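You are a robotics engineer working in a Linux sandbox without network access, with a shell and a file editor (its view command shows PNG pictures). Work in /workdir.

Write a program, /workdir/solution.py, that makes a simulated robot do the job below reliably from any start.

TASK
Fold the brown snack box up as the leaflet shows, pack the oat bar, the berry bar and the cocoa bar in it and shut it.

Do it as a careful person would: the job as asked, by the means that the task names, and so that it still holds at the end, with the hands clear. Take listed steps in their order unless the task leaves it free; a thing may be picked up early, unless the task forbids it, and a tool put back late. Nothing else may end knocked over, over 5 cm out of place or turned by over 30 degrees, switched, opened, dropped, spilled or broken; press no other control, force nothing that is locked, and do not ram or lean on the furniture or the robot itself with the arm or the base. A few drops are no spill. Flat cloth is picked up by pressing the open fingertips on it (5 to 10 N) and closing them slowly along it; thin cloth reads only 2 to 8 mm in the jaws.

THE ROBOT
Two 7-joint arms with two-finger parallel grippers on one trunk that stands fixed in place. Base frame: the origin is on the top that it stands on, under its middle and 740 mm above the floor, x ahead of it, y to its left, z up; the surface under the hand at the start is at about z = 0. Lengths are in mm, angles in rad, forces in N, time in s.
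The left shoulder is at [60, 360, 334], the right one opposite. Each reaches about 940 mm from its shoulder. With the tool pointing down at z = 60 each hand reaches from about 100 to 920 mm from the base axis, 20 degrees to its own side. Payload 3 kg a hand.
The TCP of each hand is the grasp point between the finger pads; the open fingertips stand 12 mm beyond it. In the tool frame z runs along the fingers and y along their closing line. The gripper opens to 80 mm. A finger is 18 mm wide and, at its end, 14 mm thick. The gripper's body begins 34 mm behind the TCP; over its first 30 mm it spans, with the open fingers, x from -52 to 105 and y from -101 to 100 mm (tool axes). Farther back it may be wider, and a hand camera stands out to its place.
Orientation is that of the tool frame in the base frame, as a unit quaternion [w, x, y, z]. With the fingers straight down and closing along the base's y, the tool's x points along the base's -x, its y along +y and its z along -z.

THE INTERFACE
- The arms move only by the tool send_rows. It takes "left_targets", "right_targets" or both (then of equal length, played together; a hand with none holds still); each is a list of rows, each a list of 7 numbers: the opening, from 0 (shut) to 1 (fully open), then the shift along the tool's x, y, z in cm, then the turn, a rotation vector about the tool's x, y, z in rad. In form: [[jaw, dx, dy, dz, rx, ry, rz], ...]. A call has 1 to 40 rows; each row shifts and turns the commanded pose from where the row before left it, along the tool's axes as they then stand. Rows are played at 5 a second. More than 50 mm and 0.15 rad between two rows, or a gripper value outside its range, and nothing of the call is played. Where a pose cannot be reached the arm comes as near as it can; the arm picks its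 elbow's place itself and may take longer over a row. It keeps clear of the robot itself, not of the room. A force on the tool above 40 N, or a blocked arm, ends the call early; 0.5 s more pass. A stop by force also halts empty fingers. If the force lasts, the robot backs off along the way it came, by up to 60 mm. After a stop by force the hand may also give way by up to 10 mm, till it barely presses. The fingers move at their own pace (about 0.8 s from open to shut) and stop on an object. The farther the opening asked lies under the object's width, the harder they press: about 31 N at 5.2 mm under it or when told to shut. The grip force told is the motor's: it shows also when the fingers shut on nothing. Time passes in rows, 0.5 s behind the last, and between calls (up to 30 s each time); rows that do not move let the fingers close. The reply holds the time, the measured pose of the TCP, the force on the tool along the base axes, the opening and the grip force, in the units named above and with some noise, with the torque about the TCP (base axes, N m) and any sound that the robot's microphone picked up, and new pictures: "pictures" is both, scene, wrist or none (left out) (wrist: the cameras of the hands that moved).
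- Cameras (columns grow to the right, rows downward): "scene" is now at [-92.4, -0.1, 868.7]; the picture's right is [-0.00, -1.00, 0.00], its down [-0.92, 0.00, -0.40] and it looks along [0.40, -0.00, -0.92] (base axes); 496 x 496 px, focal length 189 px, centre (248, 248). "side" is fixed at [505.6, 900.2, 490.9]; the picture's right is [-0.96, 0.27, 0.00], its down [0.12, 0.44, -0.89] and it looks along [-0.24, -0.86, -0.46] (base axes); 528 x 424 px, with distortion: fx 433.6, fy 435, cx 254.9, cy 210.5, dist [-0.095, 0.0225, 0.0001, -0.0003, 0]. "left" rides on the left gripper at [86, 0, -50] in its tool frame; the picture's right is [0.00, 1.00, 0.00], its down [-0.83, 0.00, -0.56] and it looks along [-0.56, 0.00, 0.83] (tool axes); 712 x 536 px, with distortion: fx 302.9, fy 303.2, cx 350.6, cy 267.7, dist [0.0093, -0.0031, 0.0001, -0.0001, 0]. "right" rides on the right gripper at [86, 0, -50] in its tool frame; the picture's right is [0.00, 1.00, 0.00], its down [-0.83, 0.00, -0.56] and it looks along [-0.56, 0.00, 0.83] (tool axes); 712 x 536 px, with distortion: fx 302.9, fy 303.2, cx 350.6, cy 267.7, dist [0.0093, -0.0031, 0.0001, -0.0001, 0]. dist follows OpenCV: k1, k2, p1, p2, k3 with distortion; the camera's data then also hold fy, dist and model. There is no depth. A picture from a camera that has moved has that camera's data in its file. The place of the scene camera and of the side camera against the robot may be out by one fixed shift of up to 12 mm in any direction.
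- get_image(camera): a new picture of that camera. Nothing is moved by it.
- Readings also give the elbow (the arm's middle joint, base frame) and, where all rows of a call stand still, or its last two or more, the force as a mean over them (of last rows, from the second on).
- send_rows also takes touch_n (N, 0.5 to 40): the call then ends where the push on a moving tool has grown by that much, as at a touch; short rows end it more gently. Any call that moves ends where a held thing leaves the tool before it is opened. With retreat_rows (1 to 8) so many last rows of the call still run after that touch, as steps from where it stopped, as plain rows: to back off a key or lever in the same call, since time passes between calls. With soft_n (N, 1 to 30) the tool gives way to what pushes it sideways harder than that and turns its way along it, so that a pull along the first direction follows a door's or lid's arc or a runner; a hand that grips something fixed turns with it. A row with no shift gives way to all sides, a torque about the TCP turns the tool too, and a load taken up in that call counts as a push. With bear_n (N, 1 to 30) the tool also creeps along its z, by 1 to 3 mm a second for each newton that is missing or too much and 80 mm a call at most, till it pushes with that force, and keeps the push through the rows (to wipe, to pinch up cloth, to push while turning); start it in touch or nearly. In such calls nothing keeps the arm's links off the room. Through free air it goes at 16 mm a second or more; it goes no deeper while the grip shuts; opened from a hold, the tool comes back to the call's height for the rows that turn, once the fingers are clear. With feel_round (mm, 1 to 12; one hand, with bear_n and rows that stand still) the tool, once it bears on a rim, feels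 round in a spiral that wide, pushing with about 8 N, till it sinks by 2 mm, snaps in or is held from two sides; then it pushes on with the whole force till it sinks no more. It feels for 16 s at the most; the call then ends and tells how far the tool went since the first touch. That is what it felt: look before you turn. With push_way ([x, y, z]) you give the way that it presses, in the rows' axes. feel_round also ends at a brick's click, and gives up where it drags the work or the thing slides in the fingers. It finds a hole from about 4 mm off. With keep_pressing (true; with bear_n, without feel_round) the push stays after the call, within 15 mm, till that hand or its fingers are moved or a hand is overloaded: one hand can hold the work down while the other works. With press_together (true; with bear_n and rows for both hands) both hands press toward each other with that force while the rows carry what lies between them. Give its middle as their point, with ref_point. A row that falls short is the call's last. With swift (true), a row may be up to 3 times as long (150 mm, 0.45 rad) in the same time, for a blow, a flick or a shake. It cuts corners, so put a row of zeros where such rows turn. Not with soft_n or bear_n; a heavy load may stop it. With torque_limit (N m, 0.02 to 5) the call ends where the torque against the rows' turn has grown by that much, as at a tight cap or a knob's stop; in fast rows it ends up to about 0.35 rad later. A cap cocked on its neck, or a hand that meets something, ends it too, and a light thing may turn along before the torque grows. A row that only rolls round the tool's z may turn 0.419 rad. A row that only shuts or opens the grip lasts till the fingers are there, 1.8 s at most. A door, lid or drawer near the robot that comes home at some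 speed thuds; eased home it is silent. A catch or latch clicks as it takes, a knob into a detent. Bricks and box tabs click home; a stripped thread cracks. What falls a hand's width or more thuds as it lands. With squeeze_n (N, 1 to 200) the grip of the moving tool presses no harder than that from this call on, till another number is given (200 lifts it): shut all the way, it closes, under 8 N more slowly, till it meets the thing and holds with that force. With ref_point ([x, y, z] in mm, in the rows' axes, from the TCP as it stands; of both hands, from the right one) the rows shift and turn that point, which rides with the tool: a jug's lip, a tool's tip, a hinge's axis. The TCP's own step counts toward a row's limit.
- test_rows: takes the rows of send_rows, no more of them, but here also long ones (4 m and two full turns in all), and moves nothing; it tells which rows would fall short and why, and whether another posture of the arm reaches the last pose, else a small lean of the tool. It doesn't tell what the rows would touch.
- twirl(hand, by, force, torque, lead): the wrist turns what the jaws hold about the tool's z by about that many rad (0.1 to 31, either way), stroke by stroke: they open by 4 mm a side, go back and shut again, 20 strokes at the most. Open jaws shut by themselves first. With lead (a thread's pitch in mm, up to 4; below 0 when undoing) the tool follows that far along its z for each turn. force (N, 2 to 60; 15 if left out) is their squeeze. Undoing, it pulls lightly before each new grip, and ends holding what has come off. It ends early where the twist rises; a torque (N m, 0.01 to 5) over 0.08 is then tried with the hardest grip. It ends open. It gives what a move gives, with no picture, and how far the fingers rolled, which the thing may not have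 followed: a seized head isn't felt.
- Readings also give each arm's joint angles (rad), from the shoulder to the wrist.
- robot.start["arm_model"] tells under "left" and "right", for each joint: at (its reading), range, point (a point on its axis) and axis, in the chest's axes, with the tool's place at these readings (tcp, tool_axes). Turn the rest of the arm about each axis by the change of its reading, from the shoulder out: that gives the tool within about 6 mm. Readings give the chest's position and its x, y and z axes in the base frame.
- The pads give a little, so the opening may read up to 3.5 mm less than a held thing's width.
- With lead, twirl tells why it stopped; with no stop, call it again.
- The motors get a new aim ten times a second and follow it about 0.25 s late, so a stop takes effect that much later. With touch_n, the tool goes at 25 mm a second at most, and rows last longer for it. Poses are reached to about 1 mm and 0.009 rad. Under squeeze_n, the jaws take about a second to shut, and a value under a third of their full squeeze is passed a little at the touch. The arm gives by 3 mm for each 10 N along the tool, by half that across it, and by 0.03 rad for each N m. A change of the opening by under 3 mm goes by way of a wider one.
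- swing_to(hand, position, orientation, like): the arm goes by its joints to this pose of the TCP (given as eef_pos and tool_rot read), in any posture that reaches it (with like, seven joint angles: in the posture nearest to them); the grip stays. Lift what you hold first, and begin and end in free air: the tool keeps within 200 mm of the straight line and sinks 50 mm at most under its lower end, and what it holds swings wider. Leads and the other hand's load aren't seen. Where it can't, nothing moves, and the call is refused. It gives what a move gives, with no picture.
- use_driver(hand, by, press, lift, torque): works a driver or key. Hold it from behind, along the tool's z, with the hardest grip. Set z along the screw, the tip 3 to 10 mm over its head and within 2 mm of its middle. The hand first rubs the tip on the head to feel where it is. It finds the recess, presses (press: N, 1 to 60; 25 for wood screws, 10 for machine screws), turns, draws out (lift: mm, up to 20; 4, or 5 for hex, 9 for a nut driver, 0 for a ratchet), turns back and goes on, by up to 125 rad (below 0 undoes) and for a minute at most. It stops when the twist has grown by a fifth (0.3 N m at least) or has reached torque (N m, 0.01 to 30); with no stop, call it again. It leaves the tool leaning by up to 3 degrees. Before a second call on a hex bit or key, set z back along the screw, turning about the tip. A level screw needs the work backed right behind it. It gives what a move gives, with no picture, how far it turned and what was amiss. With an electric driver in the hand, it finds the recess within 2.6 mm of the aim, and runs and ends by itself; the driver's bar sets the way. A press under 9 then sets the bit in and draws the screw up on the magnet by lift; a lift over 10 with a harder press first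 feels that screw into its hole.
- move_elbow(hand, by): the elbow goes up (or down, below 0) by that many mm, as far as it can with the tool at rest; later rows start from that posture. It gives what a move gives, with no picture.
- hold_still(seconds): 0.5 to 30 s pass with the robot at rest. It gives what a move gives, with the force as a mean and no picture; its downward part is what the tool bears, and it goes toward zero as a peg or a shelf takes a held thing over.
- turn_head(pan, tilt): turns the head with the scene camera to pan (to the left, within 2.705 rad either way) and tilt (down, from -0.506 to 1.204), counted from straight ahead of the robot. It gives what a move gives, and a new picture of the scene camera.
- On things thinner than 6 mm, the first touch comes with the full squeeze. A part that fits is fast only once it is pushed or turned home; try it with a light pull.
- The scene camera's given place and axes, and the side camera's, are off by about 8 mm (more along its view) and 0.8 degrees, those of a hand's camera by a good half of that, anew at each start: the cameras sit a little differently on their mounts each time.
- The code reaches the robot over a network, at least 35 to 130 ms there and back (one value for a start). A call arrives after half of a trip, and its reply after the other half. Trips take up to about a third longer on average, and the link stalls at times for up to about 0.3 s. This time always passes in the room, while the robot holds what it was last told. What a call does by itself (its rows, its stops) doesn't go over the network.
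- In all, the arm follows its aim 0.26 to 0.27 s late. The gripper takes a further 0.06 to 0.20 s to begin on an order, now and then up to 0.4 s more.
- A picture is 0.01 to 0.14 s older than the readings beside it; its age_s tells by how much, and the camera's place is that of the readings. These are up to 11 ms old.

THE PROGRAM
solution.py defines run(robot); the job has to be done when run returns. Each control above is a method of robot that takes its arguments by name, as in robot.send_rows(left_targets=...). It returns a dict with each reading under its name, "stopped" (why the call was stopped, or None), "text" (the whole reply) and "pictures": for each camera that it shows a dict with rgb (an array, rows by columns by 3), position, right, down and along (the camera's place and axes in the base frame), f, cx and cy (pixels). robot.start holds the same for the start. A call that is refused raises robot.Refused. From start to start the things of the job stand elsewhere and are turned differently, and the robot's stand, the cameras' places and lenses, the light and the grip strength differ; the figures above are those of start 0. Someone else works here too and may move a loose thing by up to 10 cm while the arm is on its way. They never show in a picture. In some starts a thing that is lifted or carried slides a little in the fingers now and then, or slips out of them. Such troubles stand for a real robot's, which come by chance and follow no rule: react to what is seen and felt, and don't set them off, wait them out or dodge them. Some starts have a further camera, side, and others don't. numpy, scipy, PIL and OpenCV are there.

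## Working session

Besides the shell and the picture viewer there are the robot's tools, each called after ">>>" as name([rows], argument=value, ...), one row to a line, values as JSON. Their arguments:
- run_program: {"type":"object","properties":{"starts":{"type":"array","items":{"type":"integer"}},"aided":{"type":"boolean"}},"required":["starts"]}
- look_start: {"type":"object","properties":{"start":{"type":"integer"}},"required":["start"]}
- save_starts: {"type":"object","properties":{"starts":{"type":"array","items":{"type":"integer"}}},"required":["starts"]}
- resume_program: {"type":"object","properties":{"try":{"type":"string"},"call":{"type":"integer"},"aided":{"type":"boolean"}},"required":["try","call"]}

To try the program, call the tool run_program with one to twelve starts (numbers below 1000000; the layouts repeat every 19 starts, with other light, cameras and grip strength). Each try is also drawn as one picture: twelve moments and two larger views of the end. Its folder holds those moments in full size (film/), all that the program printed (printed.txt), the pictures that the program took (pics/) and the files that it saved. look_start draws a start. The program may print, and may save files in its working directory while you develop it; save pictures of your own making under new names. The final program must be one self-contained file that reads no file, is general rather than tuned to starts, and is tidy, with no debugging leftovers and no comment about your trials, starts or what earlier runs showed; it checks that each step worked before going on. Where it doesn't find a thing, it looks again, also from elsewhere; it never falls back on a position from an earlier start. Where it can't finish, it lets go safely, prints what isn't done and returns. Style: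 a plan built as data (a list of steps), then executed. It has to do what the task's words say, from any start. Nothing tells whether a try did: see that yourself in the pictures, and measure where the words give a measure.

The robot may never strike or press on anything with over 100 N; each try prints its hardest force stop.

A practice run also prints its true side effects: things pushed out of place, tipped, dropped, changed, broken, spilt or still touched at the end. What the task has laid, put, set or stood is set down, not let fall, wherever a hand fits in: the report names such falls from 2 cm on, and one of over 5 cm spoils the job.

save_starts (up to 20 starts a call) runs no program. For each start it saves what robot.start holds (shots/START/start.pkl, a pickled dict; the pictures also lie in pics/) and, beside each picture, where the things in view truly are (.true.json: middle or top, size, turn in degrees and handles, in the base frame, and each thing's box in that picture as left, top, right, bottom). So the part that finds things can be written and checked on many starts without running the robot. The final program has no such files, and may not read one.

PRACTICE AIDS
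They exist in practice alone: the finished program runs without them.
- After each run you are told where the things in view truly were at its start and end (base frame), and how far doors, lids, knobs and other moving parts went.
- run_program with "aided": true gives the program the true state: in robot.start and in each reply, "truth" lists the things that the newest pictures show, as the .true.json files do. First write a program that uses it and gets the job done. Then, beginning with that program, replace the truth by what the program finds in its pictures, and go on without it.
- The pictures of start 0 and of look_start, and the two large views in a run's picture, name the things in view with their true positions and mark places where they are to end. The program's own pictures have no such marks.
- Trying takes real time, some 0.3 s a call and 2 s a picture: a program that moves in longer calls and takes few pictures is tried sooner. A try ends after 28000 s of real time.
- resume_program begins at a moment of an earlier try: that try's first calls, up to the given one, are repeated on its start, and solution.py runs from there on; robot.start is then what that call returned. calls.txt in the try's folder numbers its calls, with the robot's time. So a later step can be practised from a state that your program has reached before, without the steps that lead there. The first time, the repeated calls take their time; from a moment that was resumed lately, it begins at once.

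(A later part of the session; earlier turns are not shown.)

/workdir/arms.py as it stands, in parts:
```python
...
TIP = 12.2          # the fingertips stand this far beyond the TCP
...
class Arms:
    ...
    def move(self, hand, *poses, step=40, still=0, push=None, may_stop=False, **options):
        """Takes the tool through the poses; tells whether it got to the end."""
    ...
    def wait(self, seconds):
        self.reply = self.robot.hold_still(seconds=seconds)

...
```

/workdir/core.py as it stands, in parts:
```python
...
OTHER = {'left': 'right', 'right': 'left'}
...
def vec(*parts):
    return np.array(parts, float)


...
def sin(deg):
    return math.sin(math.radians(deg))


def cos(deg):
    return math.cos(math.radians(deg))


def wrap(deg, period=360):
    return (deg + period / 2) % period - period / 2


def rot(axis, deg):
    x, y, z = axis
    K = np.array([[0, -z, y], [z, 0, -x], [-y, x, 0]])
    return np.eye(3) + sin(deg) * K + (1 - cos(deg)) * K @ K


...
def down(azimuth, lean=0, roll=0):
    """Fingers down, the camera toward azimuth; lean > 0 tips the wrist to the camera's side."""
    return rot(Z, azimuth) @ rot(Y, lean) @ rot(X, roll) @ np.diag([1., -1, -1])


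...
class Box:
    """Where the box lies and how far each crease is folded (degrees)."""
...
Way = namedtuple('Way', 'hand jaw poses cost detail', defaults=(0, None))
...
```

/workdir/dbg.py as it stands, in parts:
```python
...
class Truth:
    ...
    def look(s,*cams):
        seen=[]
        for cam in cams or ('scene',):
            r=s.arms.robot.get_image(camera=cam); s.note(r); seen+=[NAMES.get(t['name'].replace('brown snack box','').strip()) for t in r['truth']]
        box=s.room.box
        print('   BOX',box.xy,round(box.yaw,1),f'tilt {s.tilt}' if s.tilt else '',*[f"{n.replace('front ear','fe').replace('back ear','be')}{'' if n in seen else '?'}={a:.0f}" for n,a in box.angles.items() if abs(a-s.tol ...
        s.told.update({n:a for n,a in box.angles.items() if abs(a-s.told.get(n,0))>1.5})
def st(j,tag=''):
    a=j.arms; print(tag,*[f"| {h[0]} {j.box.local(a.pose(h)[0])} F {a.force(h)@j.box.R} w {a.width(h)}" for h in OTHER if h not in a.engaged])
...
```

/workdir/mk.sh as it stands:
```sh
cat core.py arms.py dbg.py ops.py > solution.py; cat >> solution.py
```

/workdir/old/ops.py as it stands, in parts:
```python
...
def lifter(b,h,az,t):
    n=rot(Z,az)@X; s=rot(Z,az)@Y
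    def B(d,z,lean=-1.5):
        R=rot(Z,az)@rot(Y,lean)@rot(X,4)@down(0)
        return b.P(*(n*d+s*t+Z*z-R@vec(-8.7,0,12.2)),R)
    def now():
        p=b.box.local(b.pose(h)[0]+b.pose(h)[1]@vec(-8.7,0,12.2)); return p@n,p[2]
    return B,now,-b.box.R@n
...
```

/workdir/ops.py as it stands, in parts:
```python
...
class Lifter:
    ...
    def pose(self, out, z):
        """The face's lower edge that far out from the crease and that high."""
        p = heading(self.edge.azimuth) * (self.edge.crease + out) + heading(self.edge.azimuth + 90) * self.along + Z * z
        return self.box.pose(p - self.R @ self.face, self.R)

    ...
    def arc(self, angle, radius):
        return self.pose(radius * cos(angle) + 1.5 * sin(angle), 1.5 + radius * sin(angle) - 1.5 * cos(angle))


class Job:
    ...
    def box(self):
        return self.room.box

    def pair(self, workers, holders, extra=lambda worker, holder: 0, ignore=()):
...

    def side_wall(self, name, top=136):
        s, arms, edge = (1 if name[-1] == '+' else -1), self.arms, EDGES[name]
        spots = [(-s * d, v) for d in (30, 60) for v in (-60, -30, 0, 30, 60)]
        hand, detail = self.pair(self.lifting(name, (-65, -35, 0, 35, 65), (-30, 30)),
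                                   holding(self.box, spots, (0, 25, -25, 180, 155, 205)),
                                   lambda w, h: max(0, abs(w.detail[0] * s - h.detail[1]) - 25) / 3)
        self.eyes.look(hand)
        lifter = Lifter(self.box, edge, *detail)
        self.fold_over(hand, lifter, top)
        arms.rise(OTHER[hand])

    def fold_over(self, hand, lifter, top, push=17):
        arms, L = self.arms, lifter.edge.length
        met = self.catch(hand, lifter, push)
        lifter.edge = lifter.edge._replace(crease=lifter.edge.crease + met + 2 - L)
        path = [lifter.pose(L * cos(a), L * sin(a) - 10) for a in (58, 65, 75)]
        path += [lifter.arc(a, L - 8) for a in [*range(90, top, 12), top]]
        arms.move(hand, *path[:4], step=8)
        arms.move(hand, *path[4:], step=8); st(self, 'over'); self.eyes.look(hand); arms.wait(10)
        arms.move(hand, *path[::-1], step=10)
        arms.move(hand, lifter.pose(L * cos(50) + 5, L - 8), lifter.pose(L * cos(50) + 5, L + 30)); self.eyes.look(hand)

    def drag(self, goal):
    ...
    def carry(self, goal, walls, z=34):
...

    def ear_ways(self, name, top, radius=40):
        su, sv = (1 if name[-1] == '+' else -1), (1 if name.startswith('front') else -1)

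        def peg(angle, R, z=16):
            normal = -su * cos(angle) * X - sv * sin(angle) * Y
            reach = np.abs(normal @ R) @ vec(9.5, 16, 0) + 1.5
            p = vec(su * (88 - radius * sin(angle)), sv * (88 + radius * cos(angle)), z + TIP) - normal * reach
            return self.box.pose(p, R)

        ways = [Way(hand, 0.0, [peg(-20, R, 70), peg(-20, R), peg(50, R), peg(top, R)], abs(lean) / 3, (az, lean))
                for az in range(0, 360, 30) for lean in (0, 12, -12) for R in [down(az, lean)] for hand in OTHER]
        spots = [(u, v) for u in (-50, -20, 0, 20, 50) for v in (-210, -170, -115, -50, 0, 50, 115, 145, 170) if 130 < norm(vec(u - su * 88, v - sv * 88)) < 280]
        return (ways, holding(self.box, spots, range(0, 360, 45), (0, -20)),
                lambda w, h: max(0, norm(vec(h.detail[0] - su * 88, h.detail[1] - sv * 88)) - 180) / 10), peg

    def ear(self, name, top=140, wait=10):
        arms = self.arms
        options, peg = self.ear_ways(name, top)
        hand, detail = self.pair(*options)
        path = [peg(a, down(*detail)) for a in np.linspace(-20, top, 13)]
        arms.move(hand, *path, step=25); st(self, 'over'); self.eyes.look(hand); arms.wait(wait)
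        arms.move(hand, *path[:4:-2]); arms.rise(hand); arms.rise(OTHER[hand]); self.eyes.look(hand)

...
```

```bash
cd /workdir; ls runs/059_start8 runs/059_start8/pics | head -80; cat runs/059_start8/printed.txt | tail -60; cat old/ops.py | head -150
```

```text
runs/059_start8:
calls.txt
film
film.png
pics
printed.txt
solution.py

runs/059_start8/pics:
300_side.json
300_side.png
301_scene.json
301_scene.png
302_left.json
302_left.png
303_right.json
303_right.png
311_left.json
311_left.png
317_left.json
317_left.png
323_left.json
323_left.png
325_left.json
325_left.png
327_left.json
327_left.png
330_left.json
330_left.png
341_left.json
341_left.png
344_left.json
344_left.png
346_left.json
346_left.png
   BOX [288.8 -58. ] 0.0  side+=79 side-=76 fe+=87 fe-=85 be+=86 be-=85 front=4
  pair 17 ('left', (-12, 0), {'joints': 23}) ('right', (0, -58, -90, 0), {'joints': 23, 'box': 12})
   BOX [289.2 -58. ] -0.0 
 edge 99.2 1.1 [ 1.3 13.6  5.7] up [90.4 36.4] [1.5 4.8 1.2]
   BOX [289.4 -57.7] 0.2  front=6
 edge 99.1 1.2 [ 1.5 10.7  5.4] up [78.4 54.7] [0.1 2.7 0.5]
   BOX [289.4 -57.7] 0.2  front=30 top=9 inner=8
 | l [13.5 97.1 99.7] F [1.1 1.8 0.4] w 0.1
   BOX [289.4 -57.5] 0.3  fe-=87 front=82 top=18 inner=6
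 | l [13.8 62.4 84.2] F [-0.5  0.4  3.6] w 0.1
   BOX [289.4 -57.5] 0.3  fe+=109 fe-=106 front=94 top=44 inner=13
   BOX [289.6 -57.5] 0.3  fe+=88 fe-=85 front=51 top=22 inner=1
  pair 26 ('left', (48, 180), {'box': -10}) ('right', (20, -118, 90, -20), {})
   BOX [289.5 -57.7] 0.2 
 | l [ 47.7 108.4  85.4] F [-1.3  4.1  0.4] w 47.3
   BOX [290. -58.] 0.0 tilt 2 fe+=108 fe-=106 front=94 top=34 inner=5 back=2
 | l [48.7 87.3 66.3] F [ 0.  16.6 15.6] w 45.7
   BOX [289.9 -58. ] 0.0  side+=72 fe+=143 fe-=147 front=103 top=55 inner=10 back=-0
   > stopped in row 3 (left hand): the force on the tool passed its limit at 44 N (the readings are from after the stop); the
Traceback (most recent call last):
  File "solution.py", line 826, in run
    j.roll_over()
    ~~~~~~~~~~~^^
  File "solution.py", line 817, in roll_over
    go((-50, 40, 48), (-50, 38, 38))
    ~~^^^^^^^^^^^^^^^^^^^^^^^^^^^^^^
  File "solution.py", line 813, in go
    arms.move(hand, *[self.fork(u, az, *p) for p in points], step=8, **kw); st(self); self.eyes.look(hand)
    ~~~~~~~~~^^^^^^^^^^^^^^^^^^^^^^^^^^^^^^^^^^^^^^^^^^^^^^^^^^^^^^^^^^^^^
  File "solution.py", line 429, in move
    raise Trouble(f'the {hand} hand was stopped: {stopped}')
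<run_path>.Trouble: the left hand was stopped: stopped in row 3 (left hand): the force on the tool passed its limit at 44 N (the readings are from after the stop); the commanded pose is now the measured one
real 116 {'get_image': [12, 19.3], 'swing_to': [6, 14.8], 'send_rows': [26, 74.6], 'hold_still': [1, 4.0]}
def hold(b,h,u,v,az,partner=None,n=25):
    R=rot(Z,az)@rot(X,-2)@down(0)
    b.rise(h)
    if b.jaw[h]!=1: b.grip(h,1)
    b.reach(h,b.P(u,v,85,R),b.P(u,v,16,R),partner=partner); b.go(h,b.P(u,v,19,R)); b.keep(h,n,still=10)
def lifter(b,h,az,t):
    n=rot(Z,az)@X; s=rot(Z,az)@Y
    def B(d,z,lean=-1.5):
        R=rot(Z,az)@rot(Y,lean)@rot(X,4)@down(0)
        return b.P(*(n*d+s*t+Z*z-R@vec(-8.7,0,12.2)),R)
    def now():
        p=b.box.local(b.pose(h)[0]+b.pose(h)[1]@vec(-8.7,0,12.2)); return p@n,p[2]
    return B,now,-b.box.R@n
def catch(b,h,B,now,way,H,L,push,name,passes=3):
    ds=[]
    for k in range(6):
        b.go(h,B(H+L+6,12),B(H+L+4,5)); b.go(h,still=7,bear_n=3)
        b.go(h,still=8,bear_n=push,way=way); d,z=now(); print(' edge',round(d,1),round(z,1),b.F(h)); p0,R0=b.aim[h]; ds.append(d)
        b.go(h,*[(p0+way*(L-math.sqrt(L*L-dz*dz))+Z*dz,R0) for dz in (8,16)],bear_n=push,way=way); F=-np.array(b.last[h+'_contact_force'])@way
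        print(' up',np.array(now()),b.F(h))
        if k>=passes-1 and F>push*0.25 and now()[0]>d-14: return ds[0]
        b.go(h,B(H+L+8,now()[1])); b.bx(h)
    raise RuntimeError('not caught')
def lift_wall(b,h,name,az,t,H,L,top,hd,th,push=17):
    B,now,way=lifter(b,h,az,t); path=[B(H+L+6,70),B(H+L+6,1),B(H+(L-8)*cos(top),30)]
    hold(b,OTHER[h],*(rot(Z,az)@vec(hd,th,0))[:2],az+180,(path,0))
    if b.jaw[h]: b.grip(h,0)
    b.reach(h,*path); b.bx(h)
    H=catch(b,h,B,now,way,H,L,push,name)+2-L
    r=L-8; arc=lambda a: B(H+r*cos(a)+1.5*sin(a),1.5+r*sin(a)-1.5*cos(a))
    path=[B(H+L*cos(a),L*sin(a)-8) for a in (40,50,60,72)]+[arc(a) for a in list(range(90,top,12))+[top]]
    b.go(h,*path,step=8); b.st('over'); b.bx(h); b.last=b.r.hold_still(seconds=10)
    b.go(h,*path[:1:-1],step=10); b.go(h,B(H+L*cos(50)+5,L-8),B(H+L*cos(50)+5,L+30)); b.bx(h); b.rise(OTHER[h])
def carry(b,h,u,v,az,goal,z=34):
    R=down(az); box=b.box; b.rise(h); b.grip(h,0.5)
    N=int(max(abs(goal.yaw-box.yaw)/4,np.linalg.norm(goal.xy-box.xy)/12))+1
    path=[Box(box.xy+(goal.xy-box.xy)*k/N,box.yaw+(goal.yaw-box.yaw)*k/N) for k in range(1,N+1)]
    path=[(g.at(u,v,z),g.R@R) for g in path]
    b.reach(h,b.P(u,v,85,R),b.P(u,v,z,R),*path[::4],path[-1]); b.go(h,b.P(u,v,z,R)); b.grip(h,0)
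    b.go(h,*path); b.grip(h,0.5); b.rise(h); b.bx(h)
def leaf_grip(c,yaw,side,t=0,back=0):
    d=vec(0.477,0,0.879); R=rot(Z,yaw)@np.c_[side*Y,np.cross(-d,side*Y),-d]
    return np.r_[c,0]+rot(Z,yaw)@(vec(49,t,264)+d*(back-18)),R
def slide_leaflet(b,h,c1,yaw1):
    c,yaw=b.room.easel; side=1 if h=='left' else -1
    if b.jaw[h]!=0.6: b.grip(h,0.6)
    up,at,to,off=leaf_grip(c,yaw,side,back=70),leaf_grip(c,yaw,side),leaf_grip(c1,yaw1,side),leaf_grip(c1,yaw1,side,back=70)
    b.reach(h,up); b.bx(h); b.go(h,at,step=15); b.grip(h,0)
    b.go(h,to,step=8); b.grip(h,0.6); b.go(h,off,step=15); b.bx(); print(b.things['leaflet'])
def drag(b,h,u,v,az,goal,n=9,step=4):
    R=rot(Z,az)@rot(Y,10)@rot(X,8)@down(0); b.rise(h)
    if b.jaw[h]: b.grip(h,0)
    for k in range(6):
        delta=np.r_[goal-b.box.xy,0]*1.08
        if np.linalg.norm(delta)<9: break
        p,Rw=b.P(u,v,17,R); b.reach(h,b.P(u,v,85,R),(p,Rw),(p+delta,Rw)); b.go(h,b.P(u,v,22,R)); b.go(h,still=10,bear_n=n,way=-Z)
        b.lenient=True; b.go(h,(b.aim[h][0]+delta,Rw),step=step,bear_n=n,way=-Z); b.lenient=False; b.rise(h); b.bx(h)
def fold_ear(b,h,su,sv,flip,hu,hv,haz,top=140,r=45,z=36):
    def at(a,z=z):
        R=rot(Z,su*sv*a)@down(90*sv+180*flip)
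        return b.P(su*(86.3-r*sin(a)),sv*(88+r*cos(a)),z,R)
    path=[at(a) for a in list(range(0,top,7))+[top]]; way=[at(0,85)]+path[::4]+path[-1:]
    hold(b,OTHER[h],hu,hv,haz,(way,0.3))
    b.grip(h,0.4); b.reach(h,*way); b.go(h,at(0)); b.grip(h,0); b.st('ear')
    b.go(h,*path); b.st('rolled'); b.bx(h); b.last=b.r.hold_still(seconds=10)
    b.go(h,*path[::-1][:9]); b.grip(h,0.25); b.rise(h); b.bx(h)

def both(b,w,still=0,**kw):
    rows={h:b.rows(h,w[h],1000)+[[b.jaw[h],0,0,0,0,0,0]]*still for h in w}
    n=max(map(len,rows.values()))
    for h in rows: rows[h]+=[[b.jaw[h],0,0,0,0,0,0]]*(n-len(rows[h]))
    for i in range(0,n,40):
        b.last=b.r.send_rows(left_targets=rows['left'][i:i+40],right_targets=rows['right'][i:i+40],pictures='none',**kw); b.tell()
        if b.last['stopped']:
            for h in w: b.aim[h]=b.pose(h)
            return False
    for h in w:
        if w[h]: b.aim[h]=w[h][-1][:2]
    return True
def turn_flat(b,pts,goal,n=8,step=3):
    box=Box(b.box.xy,b.box.yaw); dyaw=goal.yaw-box.yaw; loc={}
    for h,(u,v,az) in pts.items():
        R=rot(Z,az-box.yaw-dyaw/2)@rot(Y,10)@rot(X,8)@down(0); loc[h]=(u,v,R); b.rise(h)
        if b.jaw[h]: b.grip(h,0)
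    way={h:[b.P(u,v,85,R),b.P(u,v,16,R),(goal.at(u,v,16),goal.R@R)] for h,(u,v,R) in loc.items()}
    b.reach('left',*way['left'],partner=(way['right'],0)); b.busy.add('left'); b.swing('right',b.choose('right',way['right'][:2]))
    for h,(u,v,R) in loc.items(): b.go(h,b.P(u,v,22,R)); b.go(h,still=10,bear_n=n,way=-Z)
    b.st('pressed'); N=int(max(np.linalg.norm(w[2][0]-w[1][0]) for w in way.values())/step)+1
    path=[Box(box.xy+(goal.xy-box.xy)*k/N,box.yaw+dyaw*k/N) for k in range(1,N+1)]
    both(b,{h:[(g.at(u,v,b.aim[h][0][2]),g.R@R) for g in path] for h,(u,v,R) in loc.items()})
    b.st('turned')
    both(b,{h:[(b.aim[h][0]+Z*k*35,b.aim[h][1]) for k in (1,2)] for h in loc}); b.busy.clear(); b.bx('left'); b.bx('right')
```

View /workdir/start0/pics/000_scene.png

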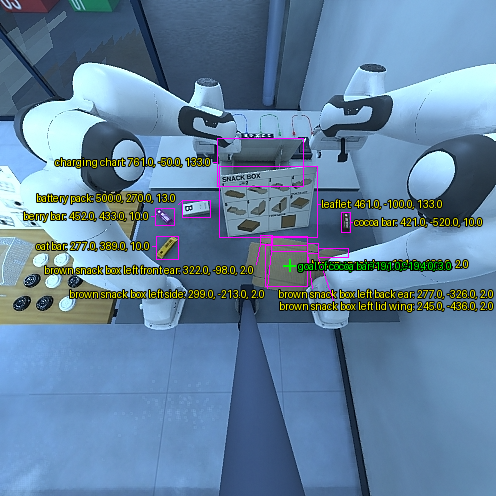

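```bash
cd /workdir; for r in 053 054 055 056 057; do echo == $r; sed -n '/^def run/,$p' runs/${r}_start8/solution.py; done; cat runs/056_start8/printed.txt | cut -c1-170 | head -70
```

```text
== 053
def run(robot):
    j=Job(robot); j.eyes.look('scene','left','right')
    j.ear('front ear-',150,2); j.ear('back ear+',150,10); j.ear('back ear-',160,0.5)
== 054
def run(robot):
    j=Job(robot); j.eyes.look('scene','left','right')
    j.carry(Box((276,0),0),(1,-1))
    j.ear('front ear+',150,10); j.ear('front ear-',150,2); j.ear('back ear+',160,2); j.ear('back ear-',160,0.5)
    j.eyes.look('scene','left','right')
== 055
def run(robot):
    j=Job(robot); j.eyes.look('scene','left','right')
    j.carry(Box((276,0),0),(1,-1))
    j.ear('back ear+',160,1); j.ear('back ear-',160,1)
    j.eyes.look('scene','left','right')
== 056
def run(robot):
    j=Job(robot); j.eyes.look('scene','left','right')
    j.carry(Box((276,0),0),(1,-1))
    j.ear('back ear+',160,1); j.ear('back ear-',160,1)
    j.eyes.look('scene','left','right')
== 057
def run(robot):
    j=Job(robot); j.eyes.look('scene','left','right')
    j.carry(Box((284,-60),0),(1,-1))
    j.front_wall()
    j.eyes.look('scene','side')
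   BOX [313.8 -16.3] 12.4 tilt 0 {'side+': 74, 'side-': 76, 'front ear+': 88, 'front ear-': 85}
  carry ('left', (-89, -50, -90), {})
   BOX [272.9   0.4] -0.0 tilt 0 {'side+': 74, 'side-': 79, 'front ear+': 87, 'front ear-': 85}
  pair 24 ('right', (180, 12), {'box': 21, 'easel': 24}) ('left', (-20, 115, 270, -20), {})
over | l [-18.1 118.8  17.2] F [-3.7  0.8 24.1] w 79.5 | r [ 59.2 -56.2  28.9] F [-0.   0.5 -0.5] w 0.0
   BOX [273.2  -0. ] 0.0 tilt 0 {'side+': 77, 'side-': 79, 'front ear+': 87, 'front ear-': 85, 'back ear+': 158}
   BOX [272.9   0.4] -0.0 tilt 0 {'side+': 77, 'side-': 79, 'front ear+': 87, 'front ear-': 85, 'back ear+': 86}
  pair 26 ('left', (150, 0), {'box': 20}) ('right', (50, -210, 135, -20), {})
over | l [-62.2 -54.5  28.6] F [ 0.  -0.4 -0.1] w 0.0 | r [  51.7 -214.3   17. ] F [-5.3  0.4 26.3] w 79.7
   BOX [272.8   0.4] 0.0 tilt 0 {'side+': 77, 'side-': 76, 'front ear+?': 87, 'front ear-': 85, 'back ear+': 86, 'back ear-': 156}
   BOX [272.7   0.4] 0.1 tilt 0 {'side+': 77, 'side-': 76, 'front ear+': 87, 'front ear-': 85, 'back ear+': 86, 'back ear-': 86}
   BOX [272.7   0.4] 0.1 tilt 0 {'side+': 77, 'side-': 76, 'front ear+': 87, 'front ear-': 85, 'back ear+': 86, 'back ear-': 86}
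real 130 {'get_image': [12, 18.2], 'send_rows': [27, 59.7], 'swing_to': [11, 36.8], 'hold_still': [2, 4.4]}
```

```bash
cd /workdir; python3 - <<'E'
s=open('ops.py').read()
old=s[s.index("        path += [lifter.arc(a, L - 8)"):s.index("        arms.move(hand, *path[:4], step=8)")]
new="""        path += [lifter.arc(a, L - 8) for a in (90, 102, 114, 126, 136)] + [lifter.arc(a, (L - 8) * cos(136) / cos(a)) for a in ((136 + top) / 2, top)]
"""
s=s.replace(old,new).replace("def side_wall(self, name, top=136)","def side_wall(self, name, top=155)")
open('ops.py','w').write(s)
E
sh mk.sh <<'E'
def run(robot):
    j=Job(robot); j.eyes.look('scene','left','right')
    j.drag(vec(215,0)); j.side_wall('side+',155)
    j.carry(Box((212,-40),-90),(1,)); j.side_wall('side-',160)
    j.carry(Box((276,0),0),(1,-1))
    j.eyes.look('scene','left','right')
E
```

```text
(no output)
```

>>> resume_program(try="runs/041_start8", call=11, aided=true)

```text
start 8: the program ran to its end; ended at 175 s after 93 calls; force stops 0; side effects: none; picture: runs/060_start8/film.png
truly, at the start (base frame, mm): brown snack box middle [180.0, -29.0, 2.0], turned -177.0 degrees; oat bar middle [523.0, 417.0, 10.0], turned -24.0 degrees; brown snack box inside top [180.0, -30.0, 3.0], turned -177.0 degrees; berry bar middle [302.0, 453.0, 10.0], turned 119.0 degrees; cocoa bar middle [376.0, -563.0, 10.0], turned -75.0 degrees; battery pack middle [500.0, 270.0, 13.0], turned -168.0 degrees; leaflet middle [415.0, -79.0, 133.0], turned -89.0 degrees; charging chart middle [761.0, -50.0, 133.0], turned 90.0 degrees; brown snack box left back ear middle [297.0, -137.0, 2.0], turned to 0.0 degrees (shut 90.0, open 0.0); brown snack box left lid wing middle [294.0, -251.0, 2.0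], turned to 0.0 degrees (shut 90.0, open 0.0); brown snack box left side middle [290.0, -22.0, 2.0], turned to 0.0 degrees (shut 90.0, open 0.0); brown snack box left front ear middle [283.0, 95.0, 2.0], turned to -0.0 degrees (shut 90.0, open 0.0)
truly, at the end (base frame, mm): brown snack box middle [274.0, 0.0, 2.0], turned 180.0 degrees; oat bar middle [523.0, 417.0, 10.0], turned -24.0 degrees; brown snack box inside top [274.0, -2.0, 3.0], turned 180.0 degrees; berry bar middle [302.0, 453.0, 10.0], turned 119.0 degrees; cocoa bar middle [376.0, -563.0, 10.0], turned -75.0 degrees; brown snack box right side middle [187.0, 0.0, 25.0], turned to 89.7 degrees (shut 90.0, open 0.0); brown snack box right front ear middle [172.0, 114.0, 25.0], turned to -30.5 degrees (shut 90.0, open 0.0); brown snack box front wall middle [274.0, 115.0, 2.0], turned to 0.1 degrees (shut 90.0, open 0.0); brown snack box wall top middle [274.0, 142.0, 2.0], turned to 0.0 degrees (shut 90.0, open 0.0); brown snack box right back ear middle [170.0, -108.0, 25.0], turned to -39.9 degrees (shut 90.0, open 0.0); brown snack box inner wall middle [274.0, 169.0, 2.0], turned to -0.0 degrees (shut 90.0, open 0.0); brown snack box left side middle [361.0, 0.0, 25.0], turned to 88.8 degrees (shut 90.0, open 0.0); brown snack box back wall middle [273.0, -115.0, 2.0], turned to 0.0 degrees (shut 90.0, open 0.0); brown snack box left front ear middle [372.0, 115.0, 25.0], turned to -21.5 degrees (shut 90.0, open 0.0); brown snack box left back ear middle [370.0, -113.0, 25.0], turned to -21.5 degrees (shut 90.0, open 0.0); brown snack box right lid wing middle [172.0, -228.0, 2.0], turned to 0.0 degrees (shut 90.0, open 0.0)
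truly, parts that move: brown snack box left back ear turns from 90 (shut) to 0 (open) degrees: 0 at the start, -44.1 to 0.2 on the way, -21.5 at the end; brown snack box left lid wing turns from 90 (shut) to 0 (open) degrees: 0 at the start, 0 to 0 on the way, 0 at the end; brown snack box left side turns from 90 (shut) to 0 (open) degrees: 0 at the start, 0 to 150.5 on the way, 88.8 at the end; brown snack box left front ear turns from 90 (shut) to 0 (open) degrees: -0 at the start, -44.1 to -0 on the way, -21.5 at the end; brown snack box right side turns from 90 (shut) to 0 (open) degrees: 0 at the start, 0 to 154.1 on the way, 89.7 at the end; brown snack box back wall turns from 90 (shut) to 0 (open) degrees: -0 at the start, -0 to 0.1 on the way, 0 at the end; brown snack box front wall turns from 90 (shut) to 0 (open) degrees: -0 at the start, -0 to 0.1 on the way, 0.1 at the end; brown snack box wall top turns from 90 (shut) to 0 (open) degrees: -0 at the start, -0 to -0 on the way, 0 at the end
   BOX [180. -29.] 3.0 
  drag ('left', (0, 0, 0), {})
   BOX [214.6  -3.1] 1.5 
  pair 14 ('right', (0, 1), {}) ('left', (-60, 30, 0, -15), {'mast': 14})
   swing off [-0.2, 0.0, 0.2, -0.0, 0.0, 0.0, 0.0]
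   swing off [-0.1, -0.0, 0.1, -0.0, 0.01, 0.01, -0.0]
   BOX [214.6  -3.3] 1.5 
 edge 44.9 1.2 [15.8 -3.1 -0.2] up [37.2 25.7] [11.4 -2.4  2.4]
   BOX [211.5  -3.6] 1.4  side+=9
 edge 43.5 1.9 [17.5 -2.   1.5] up [30.1 28.4] [ 8.9 -1.7  2.3]
over | r [64.5  1.4 37.6] F [ 0.1 -3.2 23.1] w 0.0
   BOX [211.2  -3.7] 1.3  side+=144 fe+=-19 be+=-19
   BOX [211.9  -3.7] 1.2  side+=89 fe+=-22 be+=-22
  carry ('left', (89, 0, 90), {})
   BOX [211.  -40.8] -90.0 
  pair 18 ('left', (-35, 0), {'joints': 18}) ('right', (60, 60, 0, 0), {'joints': 23, 'box': 19})
   swing off [-0.1, -0.0, 0.1, 0.0, 0.02, -0.0, -0.01]
   BOX [211.3 -40.8] -90.0 
 edge 47.2 0.9 [-16.2   2.9   6.7] up [41.4 21.8] [-14.9  -1.1   0.6]
   BOX [210.7 -42.3] -89.4  side-=6
 edge 46.4 0.9 [-16.3   2.   10.3] up [35.6 26. ] [-14.    0.1   3.7]
over | l [-61.5  37.1  37.8] F [ 2.5 -3.1 25.7] w 0.2
   BOX [210.7 -42.5] -89.3  side-=146 fe-=-24 be-=-24
   BOX [211.  -41.8] -89.3  side-=92 fe-=-30 be-=-30
  carry ('right', (-89, 50, 90), {})
   BOX [273.6  -0. ] -0.2  side-=90 be-=-40
   BOX [273.6  -0. ] -0.2 
real 250 {'get_image': [20, 25.0], 'send_rows': [56, 152.5], 'swing_to': [15, 34.3], 'hold_still': [2, 27.5]}
```

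```bash
cd /workdir; python3 - <<'E'
s=open('ops.py').read()
s=s.replace("[peg(-20, R, 70), peg(-20, R), peg(50, R), peg(top, R)]","[peg(start, R, 70), peg(start, R), peg(50, R), peg(top, R)]")
s=s.replace("        def peg(angle, R, z=16):","        start = self.box.angles[name] - 20\n\n        def peg(angle, R, z=16):")
s=s.replace("np.linspace(-20, top, 13)","np.linspace(self.box.angles[name] - 20, top, 14)")
s=s.replace("        hand, detail = self.pair(*options)\n        path = [peg(a","        hand, detail = self.pair(*options)\n        path = [peg(a")
s=s.replace("arms.move(hand, *path[:4:-2])","arms.move(hand, *path[:6:-2])")
open('ops.py','w').write(s)
E
sh mk.sh <<'E'
def run(robot):
    j=Job(robot); j.eyes.look('scene','left','right')
    for n in ('front ear+','front ear-','back ear+','back ear-'): j.ear(n,163,1)
    j.carry(Box((284,-60),0),(1,-1))
    j.eyes.look('scene','left','right')
E
tail -1 runs/060_start8/calls.txt
```

```text
104 175.4 s get_image
```

>>> resume_program(try="runs/060_start8", call=104, aided=true)

```text
start 8: the program crashed; ended at 204 s after 12 calls; force stops 1, the hardest at 42 N; side effects: sb box left front ear is still touched; picture: runs/061_start8/film.png
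truly, at the start (base frame, mm): brown snack box middle [180.0, -29.0, 2.0], turned -177.0 degrees; oat bar middle [523.0, 417.0, 10.0], turned -24.0 degrees; brown snack box inside top [180.0, -30.0, 3.0], turned -177.0 degrees; berry bar middle [302.0, 453.0, 10.0], turned 119.0 degrees; cocoa bar middle [376.0, -563.0, 10.0], turned -75.0 degrees; battery pack middle [500.0, 270.0, 13.0], turned -168.0 degrees; leaflet middle [415.0, -79.0, 133.0], turned -89.0 degrees; charging chart middle [761.0, -50.0, 133.0], turned 90.0 degrees; brown snack box left back ear middle [297.0, -137.0, 2.0], turned to 0.0 degrees (shut 90.0, open 0.0); brown snack box left lid wing middle [294.0, -251.0, 2.0], turned to 0.0 degrees (shut 90.0, open 0.0); brown snack box left side middle [290.0, -22.0, 2.0], turned to 0.0 degrees (shut 90.0, open 0.0); brown snack box left front ear middle [283.0, 95.0, 2.0], turned to -0.0 degrees (shut 90.0, open 0.0)
truly, at the end (base frame, mm): brown snack box middle [246.0, -24.0, 2.0], turned -170.0 degrees; oat bar middle [523.0, 417.0, 10.0], turned -24.0 degrees; brown snack box inside top [247.0, -26.0, 3.0], turned -170.0 degrees; berry bar middle [302.0, 453.0, 10.0], turned 119.0 degrees; cocoa bar middle [376.0, -563.0, 10.0], turned -75.0 degrees; brown snack box left front ear middle [306.0, 106.0, 25.0], turned to 8.7 degrees (shut 90.0, open 0.0); brown snack box left back ear middle [360.0, -118.0, 25.0], turned to -21.2 degrees (shut 90.0, open 0.0); brown snack box back wall middle [267.0, -137.0, 2.0], turned to 0.1 degrees (shut 90.0, open 0.0); brown snack box front wall middle [226.0, 90.0, 2.0], turned to -0.5 degrees (shut 90.0, open 0.0); brown snack box wall top middle [221.0, 116.0, 2.0], turned to 1.0 degrees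 (shut 90.0, open 0.0); brown snack box left side middle [331.0, -9.0, 25.0], turned to 92.2 degrees (shut 90.0, open 0.0); brown snack box inner wall middle [217.0, 142.0, 2.0], turned to 1.3 degrees (shut 90.0, open 0.0); brown snack box lid middle [286.0, -246.0, 2.0], turned to 0.0 degrees (shut 90.0, open 0.0); brown snack box left lid wing middle [385.0, -231.0, 2.0], turned to 0.3 degrees (shut 90.0, open 0.0); brown snack box right back ear middle [163.0, -149.0, 25.0], turned to -40.1 degrees (shut 90.0, open 0.0); brown snack box right side middle [161.0, -39.0, 25.0], turned to 89.6 degrees (shut 90.0, open 0.0)
truly, parts that move: brown snack box left back ear turns from 90 (shut) to 0 (open) degrees: 0 at the start, -43.8 to 0.1 on the way, -21.2 at the end; brown snack box left lid wing turns from 90 (shut) to 0 (open) degrees: 0 at the start, 0 to 0.3 on the way, 0.3 at the end; brown snack box left side turns from 90 (shut) to 0 (open) degrees: 0 at the start, 0 to 150.5 on the way, 92.2 at the end; brown snack box left front ear turns from 90 (shut) to 0 (open) degrees: -0 at the start, -43.9 to 8.7 on the way, 8.7 at the end; brown snack box right side turns from 90 (shut) to 0 (open) degrees: 0 at the start, 0 to 153 on the way, 89.6 at the end; brown snack box back wall turns from 90 (shut) to 0 (open) degrees: -0 at the start, -0.1 to 0.1 on the way, 0.1 at the end; brown snack box front wall turns from 90 (shut) to 0 (open) degrees: -0 at the start, -0.5 to 0.2 on the way, -0.5 at the end; brown snack box wall top turns from 90 (shut) to 0 (open) degrees: -0 at the start, -0 to 1 on the way, 1 at the end
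   BOX [274.4  -0.6] -0.3  side+=89 side-=90 fe+=-21 fe-=-28 be+=-21 be-=-40
  pair 35 ('left', (90, 0), {'box': 21}) ('right', (50, -115, 0, -20), {})
   swing off [-0.11, -0.0, 0.11, 0.0, 0.0, 0.01, -0.01]
   > stopped in row 13 (left hand): the force on the tool passed its limit at 42 N (the readings are from after the stop); th
Traceback (most recent call last):
  File "solution.py", line 827, in run
    for n in ('front ear+','front ear-','back ear+','back ear-'): j.ear(n,163,1)
                                                                  ~~~~~^^^^^^^^^
  File "solution.py", line 785, in ear
    arms.move(hand, *path, step=25); st(self, 'over'); self.eyes.look(hand); arms.wait(wait)
    ~~~~~~~~~^^^^^^^^^^^^^^^^^^^^^^
  File "solution.py", line 429, in move
    raise Trouble(f'the {hand} hand was stopped: {stopped}')
<run_path>.Trouble: the left hand was stopped: stopped in row 13 (left hand): the force on the tool passed its limit at 42 N (the readings are from after the stop); the commanded pose is now the measured one
real 254 {'get_image': [3, 3.2], 'swing_to': [3, 13.9], 'send_rows': [6, 14.7]}
```

```bash
cd /workdir; ls runs/061_start8/film runs/061_start8/pics; tail -5 runs/061_start8/calls.txt
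```

```text
runs/061_start8/film:
00_15s.png
01_28s.png
02_48s.png
03_59s.png
04_70s.png
05_89s.png
06_109s.png
07_121s.png
08_136s.png
09_163s.png
10_189s.png
11_204s.png

runs/061_start8/pics:
130_right.json
130_right.png
131_scene.json
131_scene.png
132_left.json
132_left.png
133_right.json
133_right.png
112 196.5 s send_rows
113 198.3 s send_rows
114 199.1 s send_rows
115 200.5 s send_rows
116 203.5 s send_rows
```

View /workdir/runs/061_start8/film.png

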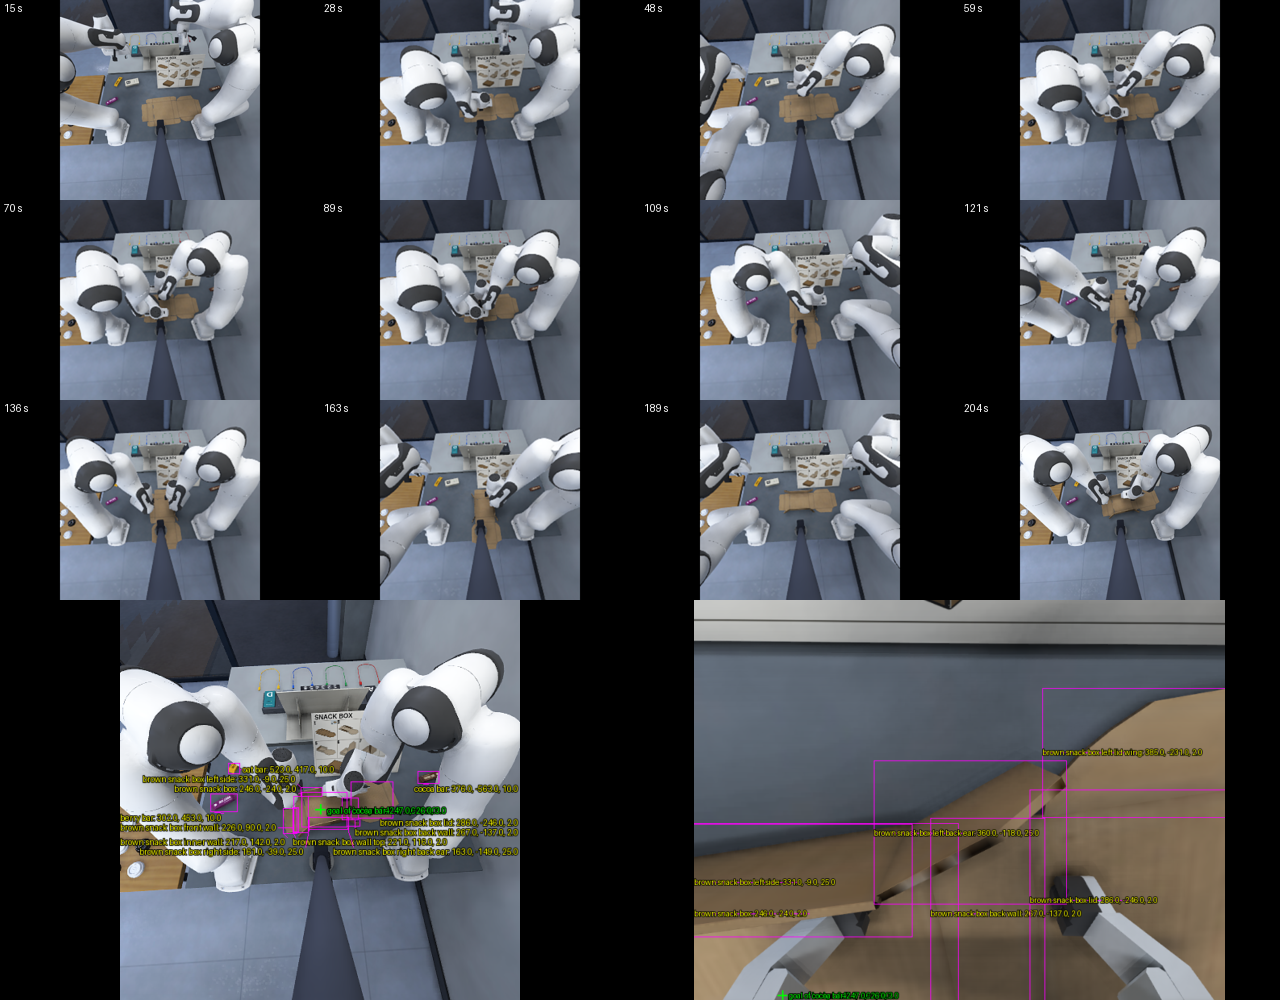

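```bash
cd /workdir; python3 - <<'E'
s=open('ops.py').read()
a=s.index("        def peg(angle, R, z=16):"); b=s.index("        spots = [(u, v) for u in (-50, -20, 0, 20, 50) for v in (-210")
s=s[:a]+'''        def peg(angle, az, z=12):
            R = rot(Y, 7 * su * cos(max(angle, 0))) @ down(az)
            normal = -su * cos(angle) * X - sv * sin(angle) * Y
            reach = np.abs(normal @ R) @ vec(9, 15, 0) + 1.5
            tip = vec(su * (88 - radius * sin(angle)), sv * (88 + radius * cos(angle)), z) - normal * reach
            return self.box.pose(tip - R[:, 2] * TIP, R)

        ways = [Way(hand, 0.0, [peg(start, az, 70), peg(start, az), peg(50, az), peg(top, az)], abs(wrap(az, 180)) / 3, (az,))
                for az in (0, 15, -15, 180, 165, 195) for hand in OTHER]
'''+s[b:]
s=s.replace("path = [peg(a, down(*detail)) for a in","path = [peg(a, *detail) for a in")
s=s.replace("arms.move(hand, *path, step=25); st(self, 'over'); self.eyes.look(hand); arms.wait(wait)","arms.move(hand, *path[:6], step=25); st(self, 'part'); self.eyes.look(hand); arms.move(hand, *path[6:], step=25); st(self, 'over'); self.eyes.look(hand); arms.wait(wait)")
open('ops.py','w').write(s)
E
sh mk.sh <<'E'
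def run(robot):
    j=Job(robot); j.eyes.look('scene','left','right')
    for n in ('front ear+','front ear-','back ear+','back ear-'): j.ear(n,160,1)
    j.carry(Box((284,-60),0),(1,-1))
    j.eyes.look('scene','left','right')
E
```

```text
(no output)
```

>>> resume_program(try="runs/060_start8", call=104, aided=true)

```text
start 8: the program crashed; ended at 200 s after 14 calls; force stops 1, the hardest at 49 N; side effects: none; picture: runs/062_start8/film.png
truly, at the start (base frame, mm): brown snack box middle [180.0, -29.0, 2.0], turned -177.0 degrees; oat bar middle [523.0, 417.0, 10.0], turned -24.0 degrees; brown snack box inside top [180.0, -30.0, 3.0], turned -177.0 degrees; berry bar middle [302.0, 453.0, 10.0], turned 119.0 degrees; cocoa bar middle [376.0, -563.0, 10.0], turned -75.0 degrees; battery pack middle [500.0, 270.0, 13.0], turned -168.0 degrees; leaflet middle [415.0, -79.0, 133.0], turned -89.0 degrees; charging chart middle [761.0, -50.0, 133.0], turned 90.0 degrees; brown snack box left back ear middle [297.0, -137.0, 2.0], turned to 0.0 degrees (shut 90.0, open 0.0); brown snack box left lid wing middle [294.0, -251.0, 2.0], turned to 0.0 degrees (shut 90.0, open 0.0); brown snack box left side middle [290.0, -22.0, 2.0], turned to 0.0 degrees (shut 90.0, open 0.0); brown snack box left front ear middle [283.0, 95.0, 2.0], turned to -0.0 degrees (shut 90.0, open 0.0)
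truly, at the end (base frame, mm): brown snack box middle [249.0, -20.0, 2.0], turned -177.0 degrees; oat bar middle [523.0, 417.0, 10.0], turned -24.0 degrees; brown snack box inside top [250.0, -21.0, 3.0], turned -177.0 degrees; berry bar middle [302.0, 453.0, 10.0], turned 119.0 degrees; cocoa bar middle [376.0, -563.0, 10.0], turned -75.0 degrees; brown snack box left front ear middle [327.0, 101.0, 25.0], turned to 6.6 degrees (shut 90.0, open 0.0); brown snack box right side middle [163.0, -24.0, 25.0], turned to 89.6 degrees (shut 90.0, open 0.0); brown snack box back wall middle [255.0, -135.0, 2.0], turned to 0.1 degrees (shut 90.0, open 0.0); brown snack box wall top middle [243.0, 122.0, 2.0], turned to 0.4 degrees (shut 90.0, open 0.0); brown snack box front wall middle [244.0, 96.0, 2.0], turned to -0.0 degrees (shut 90.0, open 0.0); brown snack box inner wall middle [242.0, 149.0, 2.0], turned to 1.1 degrees (shut 90.0, open 0.0); brown snack box right back ear middle [151.0, -133.0, 25.0], turned to -40.1 degrees (shut 90.0, open 0.0); brown snack box left side middle [336.0, -16.0, 25.0], turned to 89.7 degrees (shut 90.0, open 0.0); brown snack box left back ear middle [351.0, -128.0, 25.0], turned to -21.2 degrees (shut 90.0, open 0.0); brown snack box right front ear middle [144.0, 90.0, 25.0], turned to -28.1 degrees (shut 90.0, open 0.0); brown snack box lid middle [260.0, -245.0, 2.0], turned to -0.1 degrees (shut 90.0, open 0.0)
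truly, parts that move: brown snack box left back ear turns from 90 (shut) to 0 (open) degrees: 0 at the start, -21.2 to 0 on the way, -21.2 at the end; brown snack box left lid wing turns from 90 (shut) to 0 (open) degrees: 0 at the start, 0 to 0 on the way, 0 at the end; brown snack box left side turns from 90 (shut) to 0 (open) degrees: 0 at the start, 0 to 95.4 on the way, 89.7 at the end; brown snack box left front ear turns from 90 (shut) to 0 (open) degrees: -0 at the start, -21.2 to 26.3 on the way, 6.6 at the end; brown snack box right side turns from 90 (shut) to 0 (open) degrees: 89.7 at the start, 89.6 to 89.7 on the way, 89.6 at the end; brown snack box right front ear turns from 90 (shut) to 0 (open) degrees: -28.2 at the start, -28.2 to -28.1 on the way, -28.1 at the end; brown snack box front wall turns from 90 (shut) to 0 (open) degrees: 0.1 at the start, -0.7 to 0.1 on the way, -0 at the end; brown snack box wall top turns from 90 (shut) to 0 (open) degrees: 0 at the start, 0 to 0.5 on the way, 0.4 at the end
   BOX [274.4  -0.6] -0.3  side+=89 side-=90 fe+=-21 fe-=-28 be+=-21 be-=-40
  pair 22 ('left', (0,), {'box': 18, 'easel': 22}) ('right', (-50, -50, 180, 0), {})
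   swing off [-0.09, 0.0, 0.09, -0.0, -0.02, 0.0, 0.02]
part | l [ 81.3 131.   24. ] F [ 5.   2.9 -1.2] w 0.1
   BOX [273.9   0.4] -0.0  side+=95 fe+=26
   > stopped in row 4 (right hand): the force on the tool passed its limit at 49 N (the readings are from after the stop); th
Traceback (most recent call last):
  File "solution.py", line 828, in run
    for n in ('front ear+','front ear-','back ear+','back ear-'): j.ear(n,160,1)
                                                                  ~~~~~^^^^^^^^^
  File "solution.py", line 786, in ear
    arms.move(hand, *path[:6], step=25); st(self, 'part'); self.eyes.look(hand); arms.move(hand, *path[6:], step=25); st(self, 'over'); self.eyes.look(hand); arms.wait(wait)
                                                                                 ~~~~~~~~~^^^^^^^^^^^^^^^^^^^^^^^^^^
  File "solution.py", line 429, in move
    raise Trouble(f'the {hand} hand was stopped: {stopped}')
<run_path>.Trouble: the left hand was stopped: stopped in row 4 (right hand): the force on the tool passed its limit at 49 N (the readings are from after the stop); the commanded pose is now the measured one
real 32 {'get_image': [4, 4.9], 'swing_to': [3, 10.5], 'send_rows': [7, 13.4]}
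```

```bash
cd /workdir; python3 - <<'E'
s=open('ops.py').read()
s=s.replace("def ear_ways(self, name, top, radius=40)","def ear_ways(self, name, top, radius=45)")
s=s.replace("sv * (88 + radius * cos(angle)), z) - normal * reach","sv * (88 + radius * cos(angle)), z + 7 * sin(max(angle, 0))) - normal * reach")
s=s.replace("def peg(angle, az, z=12)","def peg(angle, az, z=11)")
open('ops.py','w').write(s)
E
sh mk.sh <<'E'
def run(robot):
    j=Job(robot); j.eyes.look('scene','left','right')
    for n in ('front ear+','front ear-','back ear+','back ear-'): j.ear(n,160,1)
    j.carry(Box((284,-60),0),(1,-1))
    j.eyes.look('scene','left','right')
E
```

```text
(no output)
```

>>> resume_program(try="runs/060_start8", call=104, aided=true)

```text
start 8: the program crashed; ended at 201 s after 14 calls; force stops 1, the hardest at 50 N; side effects: sb box left front ear is still touched; picture: runs/063_start8/film.png
truly, at the start (base frame, mm): brown snack box middle [180.0, -29.0, 2.0], turned -177.0 degrees; oat bar middle [523.0, 417.0, 10.0], turned -24.0 degrees; brown snack box inside top [180.0, -30.0, 3.0], turned -177.0 degrees; berry bar middle [302.0, 453.0, 10.0], turned 119.0 degrees; cocoa bar middle [376.0, -563.0, 10.0], turned -75.0 degrees; battery pack middle [500.0, 270.0, 13.0], turned -168.0 degrees; leaflet middle [415.0, -79.0, 133.0], turned -89.0 degrees; charging chart middle [761.0, -50.0, 133.0], turned 90.0 degrees; brown snack box left back ear middle [297.0, -137.0, 2.0], turned to 0.0 degrees (shut 90.0, open 0.0); brown snack box left lid wing middle [294.0, -251.0, 2.0], turned to 0.0 degrees (shut 90.0, open 0.0); brown snack box left side middle [290.0, -22.0, 2.0], turned to 0.0 degrees (shut 90.0, open 0.0); brown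 snack box left front ear middle [283.0, 95.0, 2.0], turned to -0.0 degrees (shut 90.0, open 0.0)
truly, at the end (base frame, mm): brown snack box middle [254.0, -16.0, 2.0], turned -178.0 degrees; oat bar middle [523.0, 417.0, 10.0], turned -24.0 degrees; brown snack box inside top [254.0, -18.0, 3.0], turned -178.0 degrees; berry bar middle [302.0, 453.0, 10.0], turned 119.0 degrees; cocoa bar middle [376.0, -563.0, 10.0], turned -75.0 degrees; brown snack box left front ear middle [326.0, 103.0, 25.0], turned to 19.0 degrees (shut 90.0, open 0.0); brown snack box right side middle [168.0, -20.0, 25.0], turned to 89.6 degrees (shut 90.0, open 0.0); brown snack box back wall middle [259.0, -131.0, 2.0], turned to 0.1 degrees (shut 90.0, open 0.0); brown snack box wall top middle [249.0, 126.0, 2.0], turned to 0.1 degrees (shut 90.0, open 0.0); brown snack box front wall middle [250.0, 99.0, 2.0], turned to -0.1 degrees (shut 90.0, open 0.0); brown snack box inner wall middle [248.0, 152.0, 2.0], turned to 1.4 degrees (shut 90.0, open 0.0); brown snack box right back ear middle [155.0, -129.0, 25.0], turned to -40.1 degrees (shut 90.0, open 0.0); brown snack box left side middle [340.0, -13.0, 25.0], turned to 91.3 degrees (shut 90.0, open 0.0); brown snack box left back ear middle [354.0, -125.0, 25.0], turned to -21.2 degrees (shut 90.0, open 0.0); brown snack box right front ear middle [149.0, 94.0, 25.0], turned to -28.1 degrees (shut 90.0, open 0.0); brown snack box lid middle [263.0, -241.0, 2.0], turned to -0.1 degrees (shut 90.0, open 0.0)
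truly, parts that move: brown snack box left back ear turns from 90 (shut) to 0 (open) degrees: 0 at the start, -21.2 to 0 on the way, -21.2 at the end; brown snack box left lid wing turns from 90 (shut) to 0 (open) degrees: 0 at the start, 0 to 0 on the way, 0 at the end; brown snack box left side turns from 90 (shut) to 0 (open) degrees: 0 at the start, 0 to 95.4 on the way, 91.3 at the end; brown snack box left front ear turns from 90 (shut) to 0 (open) degrees: -0 at the start, -21.2 to 27.5 on the way, 19 at the end; brown snack box right side turns from 90 (shut) to 0 (open) degrees: 89.7 at the start, 89.6 to 89.7 on the way, 89.6 at the end; brown snack box right front ear turns from 90 (shut) to 0 (open) degrees: -28.2 at the start, -28.2 to -28.1 on the way, -28.1 at the end; brown snack box front wall turns from 90 (shut) to 0 (open) degrees: 0.1 at the start, -0.8 to 0.1 on the way, -0.1 at the end; brown snack box wall top turns from 90 (shut) to 0 (open) degrees: 0 at the start, 0 to 0.6 on the way, 0.1 at the end
   BOX [274.4  -0.6] -0.3  side+=89 side-=90 fe+=-21 fe-=-28 be+=-21 be-=-40
  pair 20 ('left', (0,), {'box': 23, 'easel': 20}) ('right', (-50, -50, 180, 0), {})
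   swing off [-0.13, 0.0, 0.12, 0.0, -0.02, -0.0, 0.01]
part | l [ 78.  135.6  27.5] F [5.2 3.2 0.5] w 0.1
   BOX [274.1  -0. ] 0.0  side+=95 fe+=28
   > stopped in row 4 (right hand): the force on the tool passed its limit at 50 N (the readings are from after the stop); th
Traceback (most recent call last):
  File "solution.py", line 828, in run
    for n in ('front ear+','front ear-','back ear+','back ear-'): j.ear(n,160,1)
                                                                  ~~~~~^^^^^^^^^
  File "solution.py", line 786, in ear
    arms.move(hand, *path[:6], step=25); st(self, 'part'); self.eyes.look(hand); arms.move(hand, *path[6:], step=25); st(self, 'over'); self.eyes.look(hand); arms.wait(wait)
                                                                                 ~~~~~~~~~^^^^^^^^^^^^^^^^^^^^^^^^^^
  File "solution.py", line 429, in move
    raise Trouble(f'the {hand} hand was stopped: {stopped}')
<run_path>.Trouble: the left hand was stopped: stopped in row 4 (right hand): the force on the tool passed its limit at 50 N (the readings are from after the stop); the commanded pose is now the measured one
real 35 {'get_image': [4, 5.1], 'swing_to': [3, 11.2], 'send_rows': [7, 14.4]}
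```

```bash
cd /workdir; python3 - <<'E'
s=open('ops.py').read()
a=s.index("        def peg(angle, az, z=11):"); b=s.index("        ways = [Way(hand, 0.0, [peg(start, az, 70)")
s=s[:a]+'''        def peg(angle, az, z=10):
            R = rot(Y, 6 * su * cos(max(angle, 0))) @ down(az)
            along, normal = -su * sin(angle) * X + sv * cos(angle) * Y, -su * cos(angle) * X - sv * sin(angle) * Y
            reach = np.abs(normal @ R) @ vec(8.7, 14.3, 0) + 1.5
            radius = np.interp(angle, (30, 90, 160), (62 + 3 * sv, 42, 32))
            tip = vec(su * 86.3, sv * 88, z + np.interp(angle, (45, 90), (0, 5))) + along * radius - normal * reach
            return self.box.pose(tip - R[:, 2] * TIP, R)

'''+s[b:]
s=s.replace("def ear_ways(self, name, top, radius=45)","def ear_ways(self, name, top)")
open('ops.py','w').write(s)
E
sh mk.sh <<'E'
def run(robot):
    j=Job(robot); j.eyes.look('scene','left','right')
    for n in ('front ear+','front ear-','back ear+','back ear-'): j.ear(n,160,1)
    j.carry(Box((284,-60),0),(1,-1))
    j.eyes.look('scene','left','right')
E
```

```text
(no output)
```

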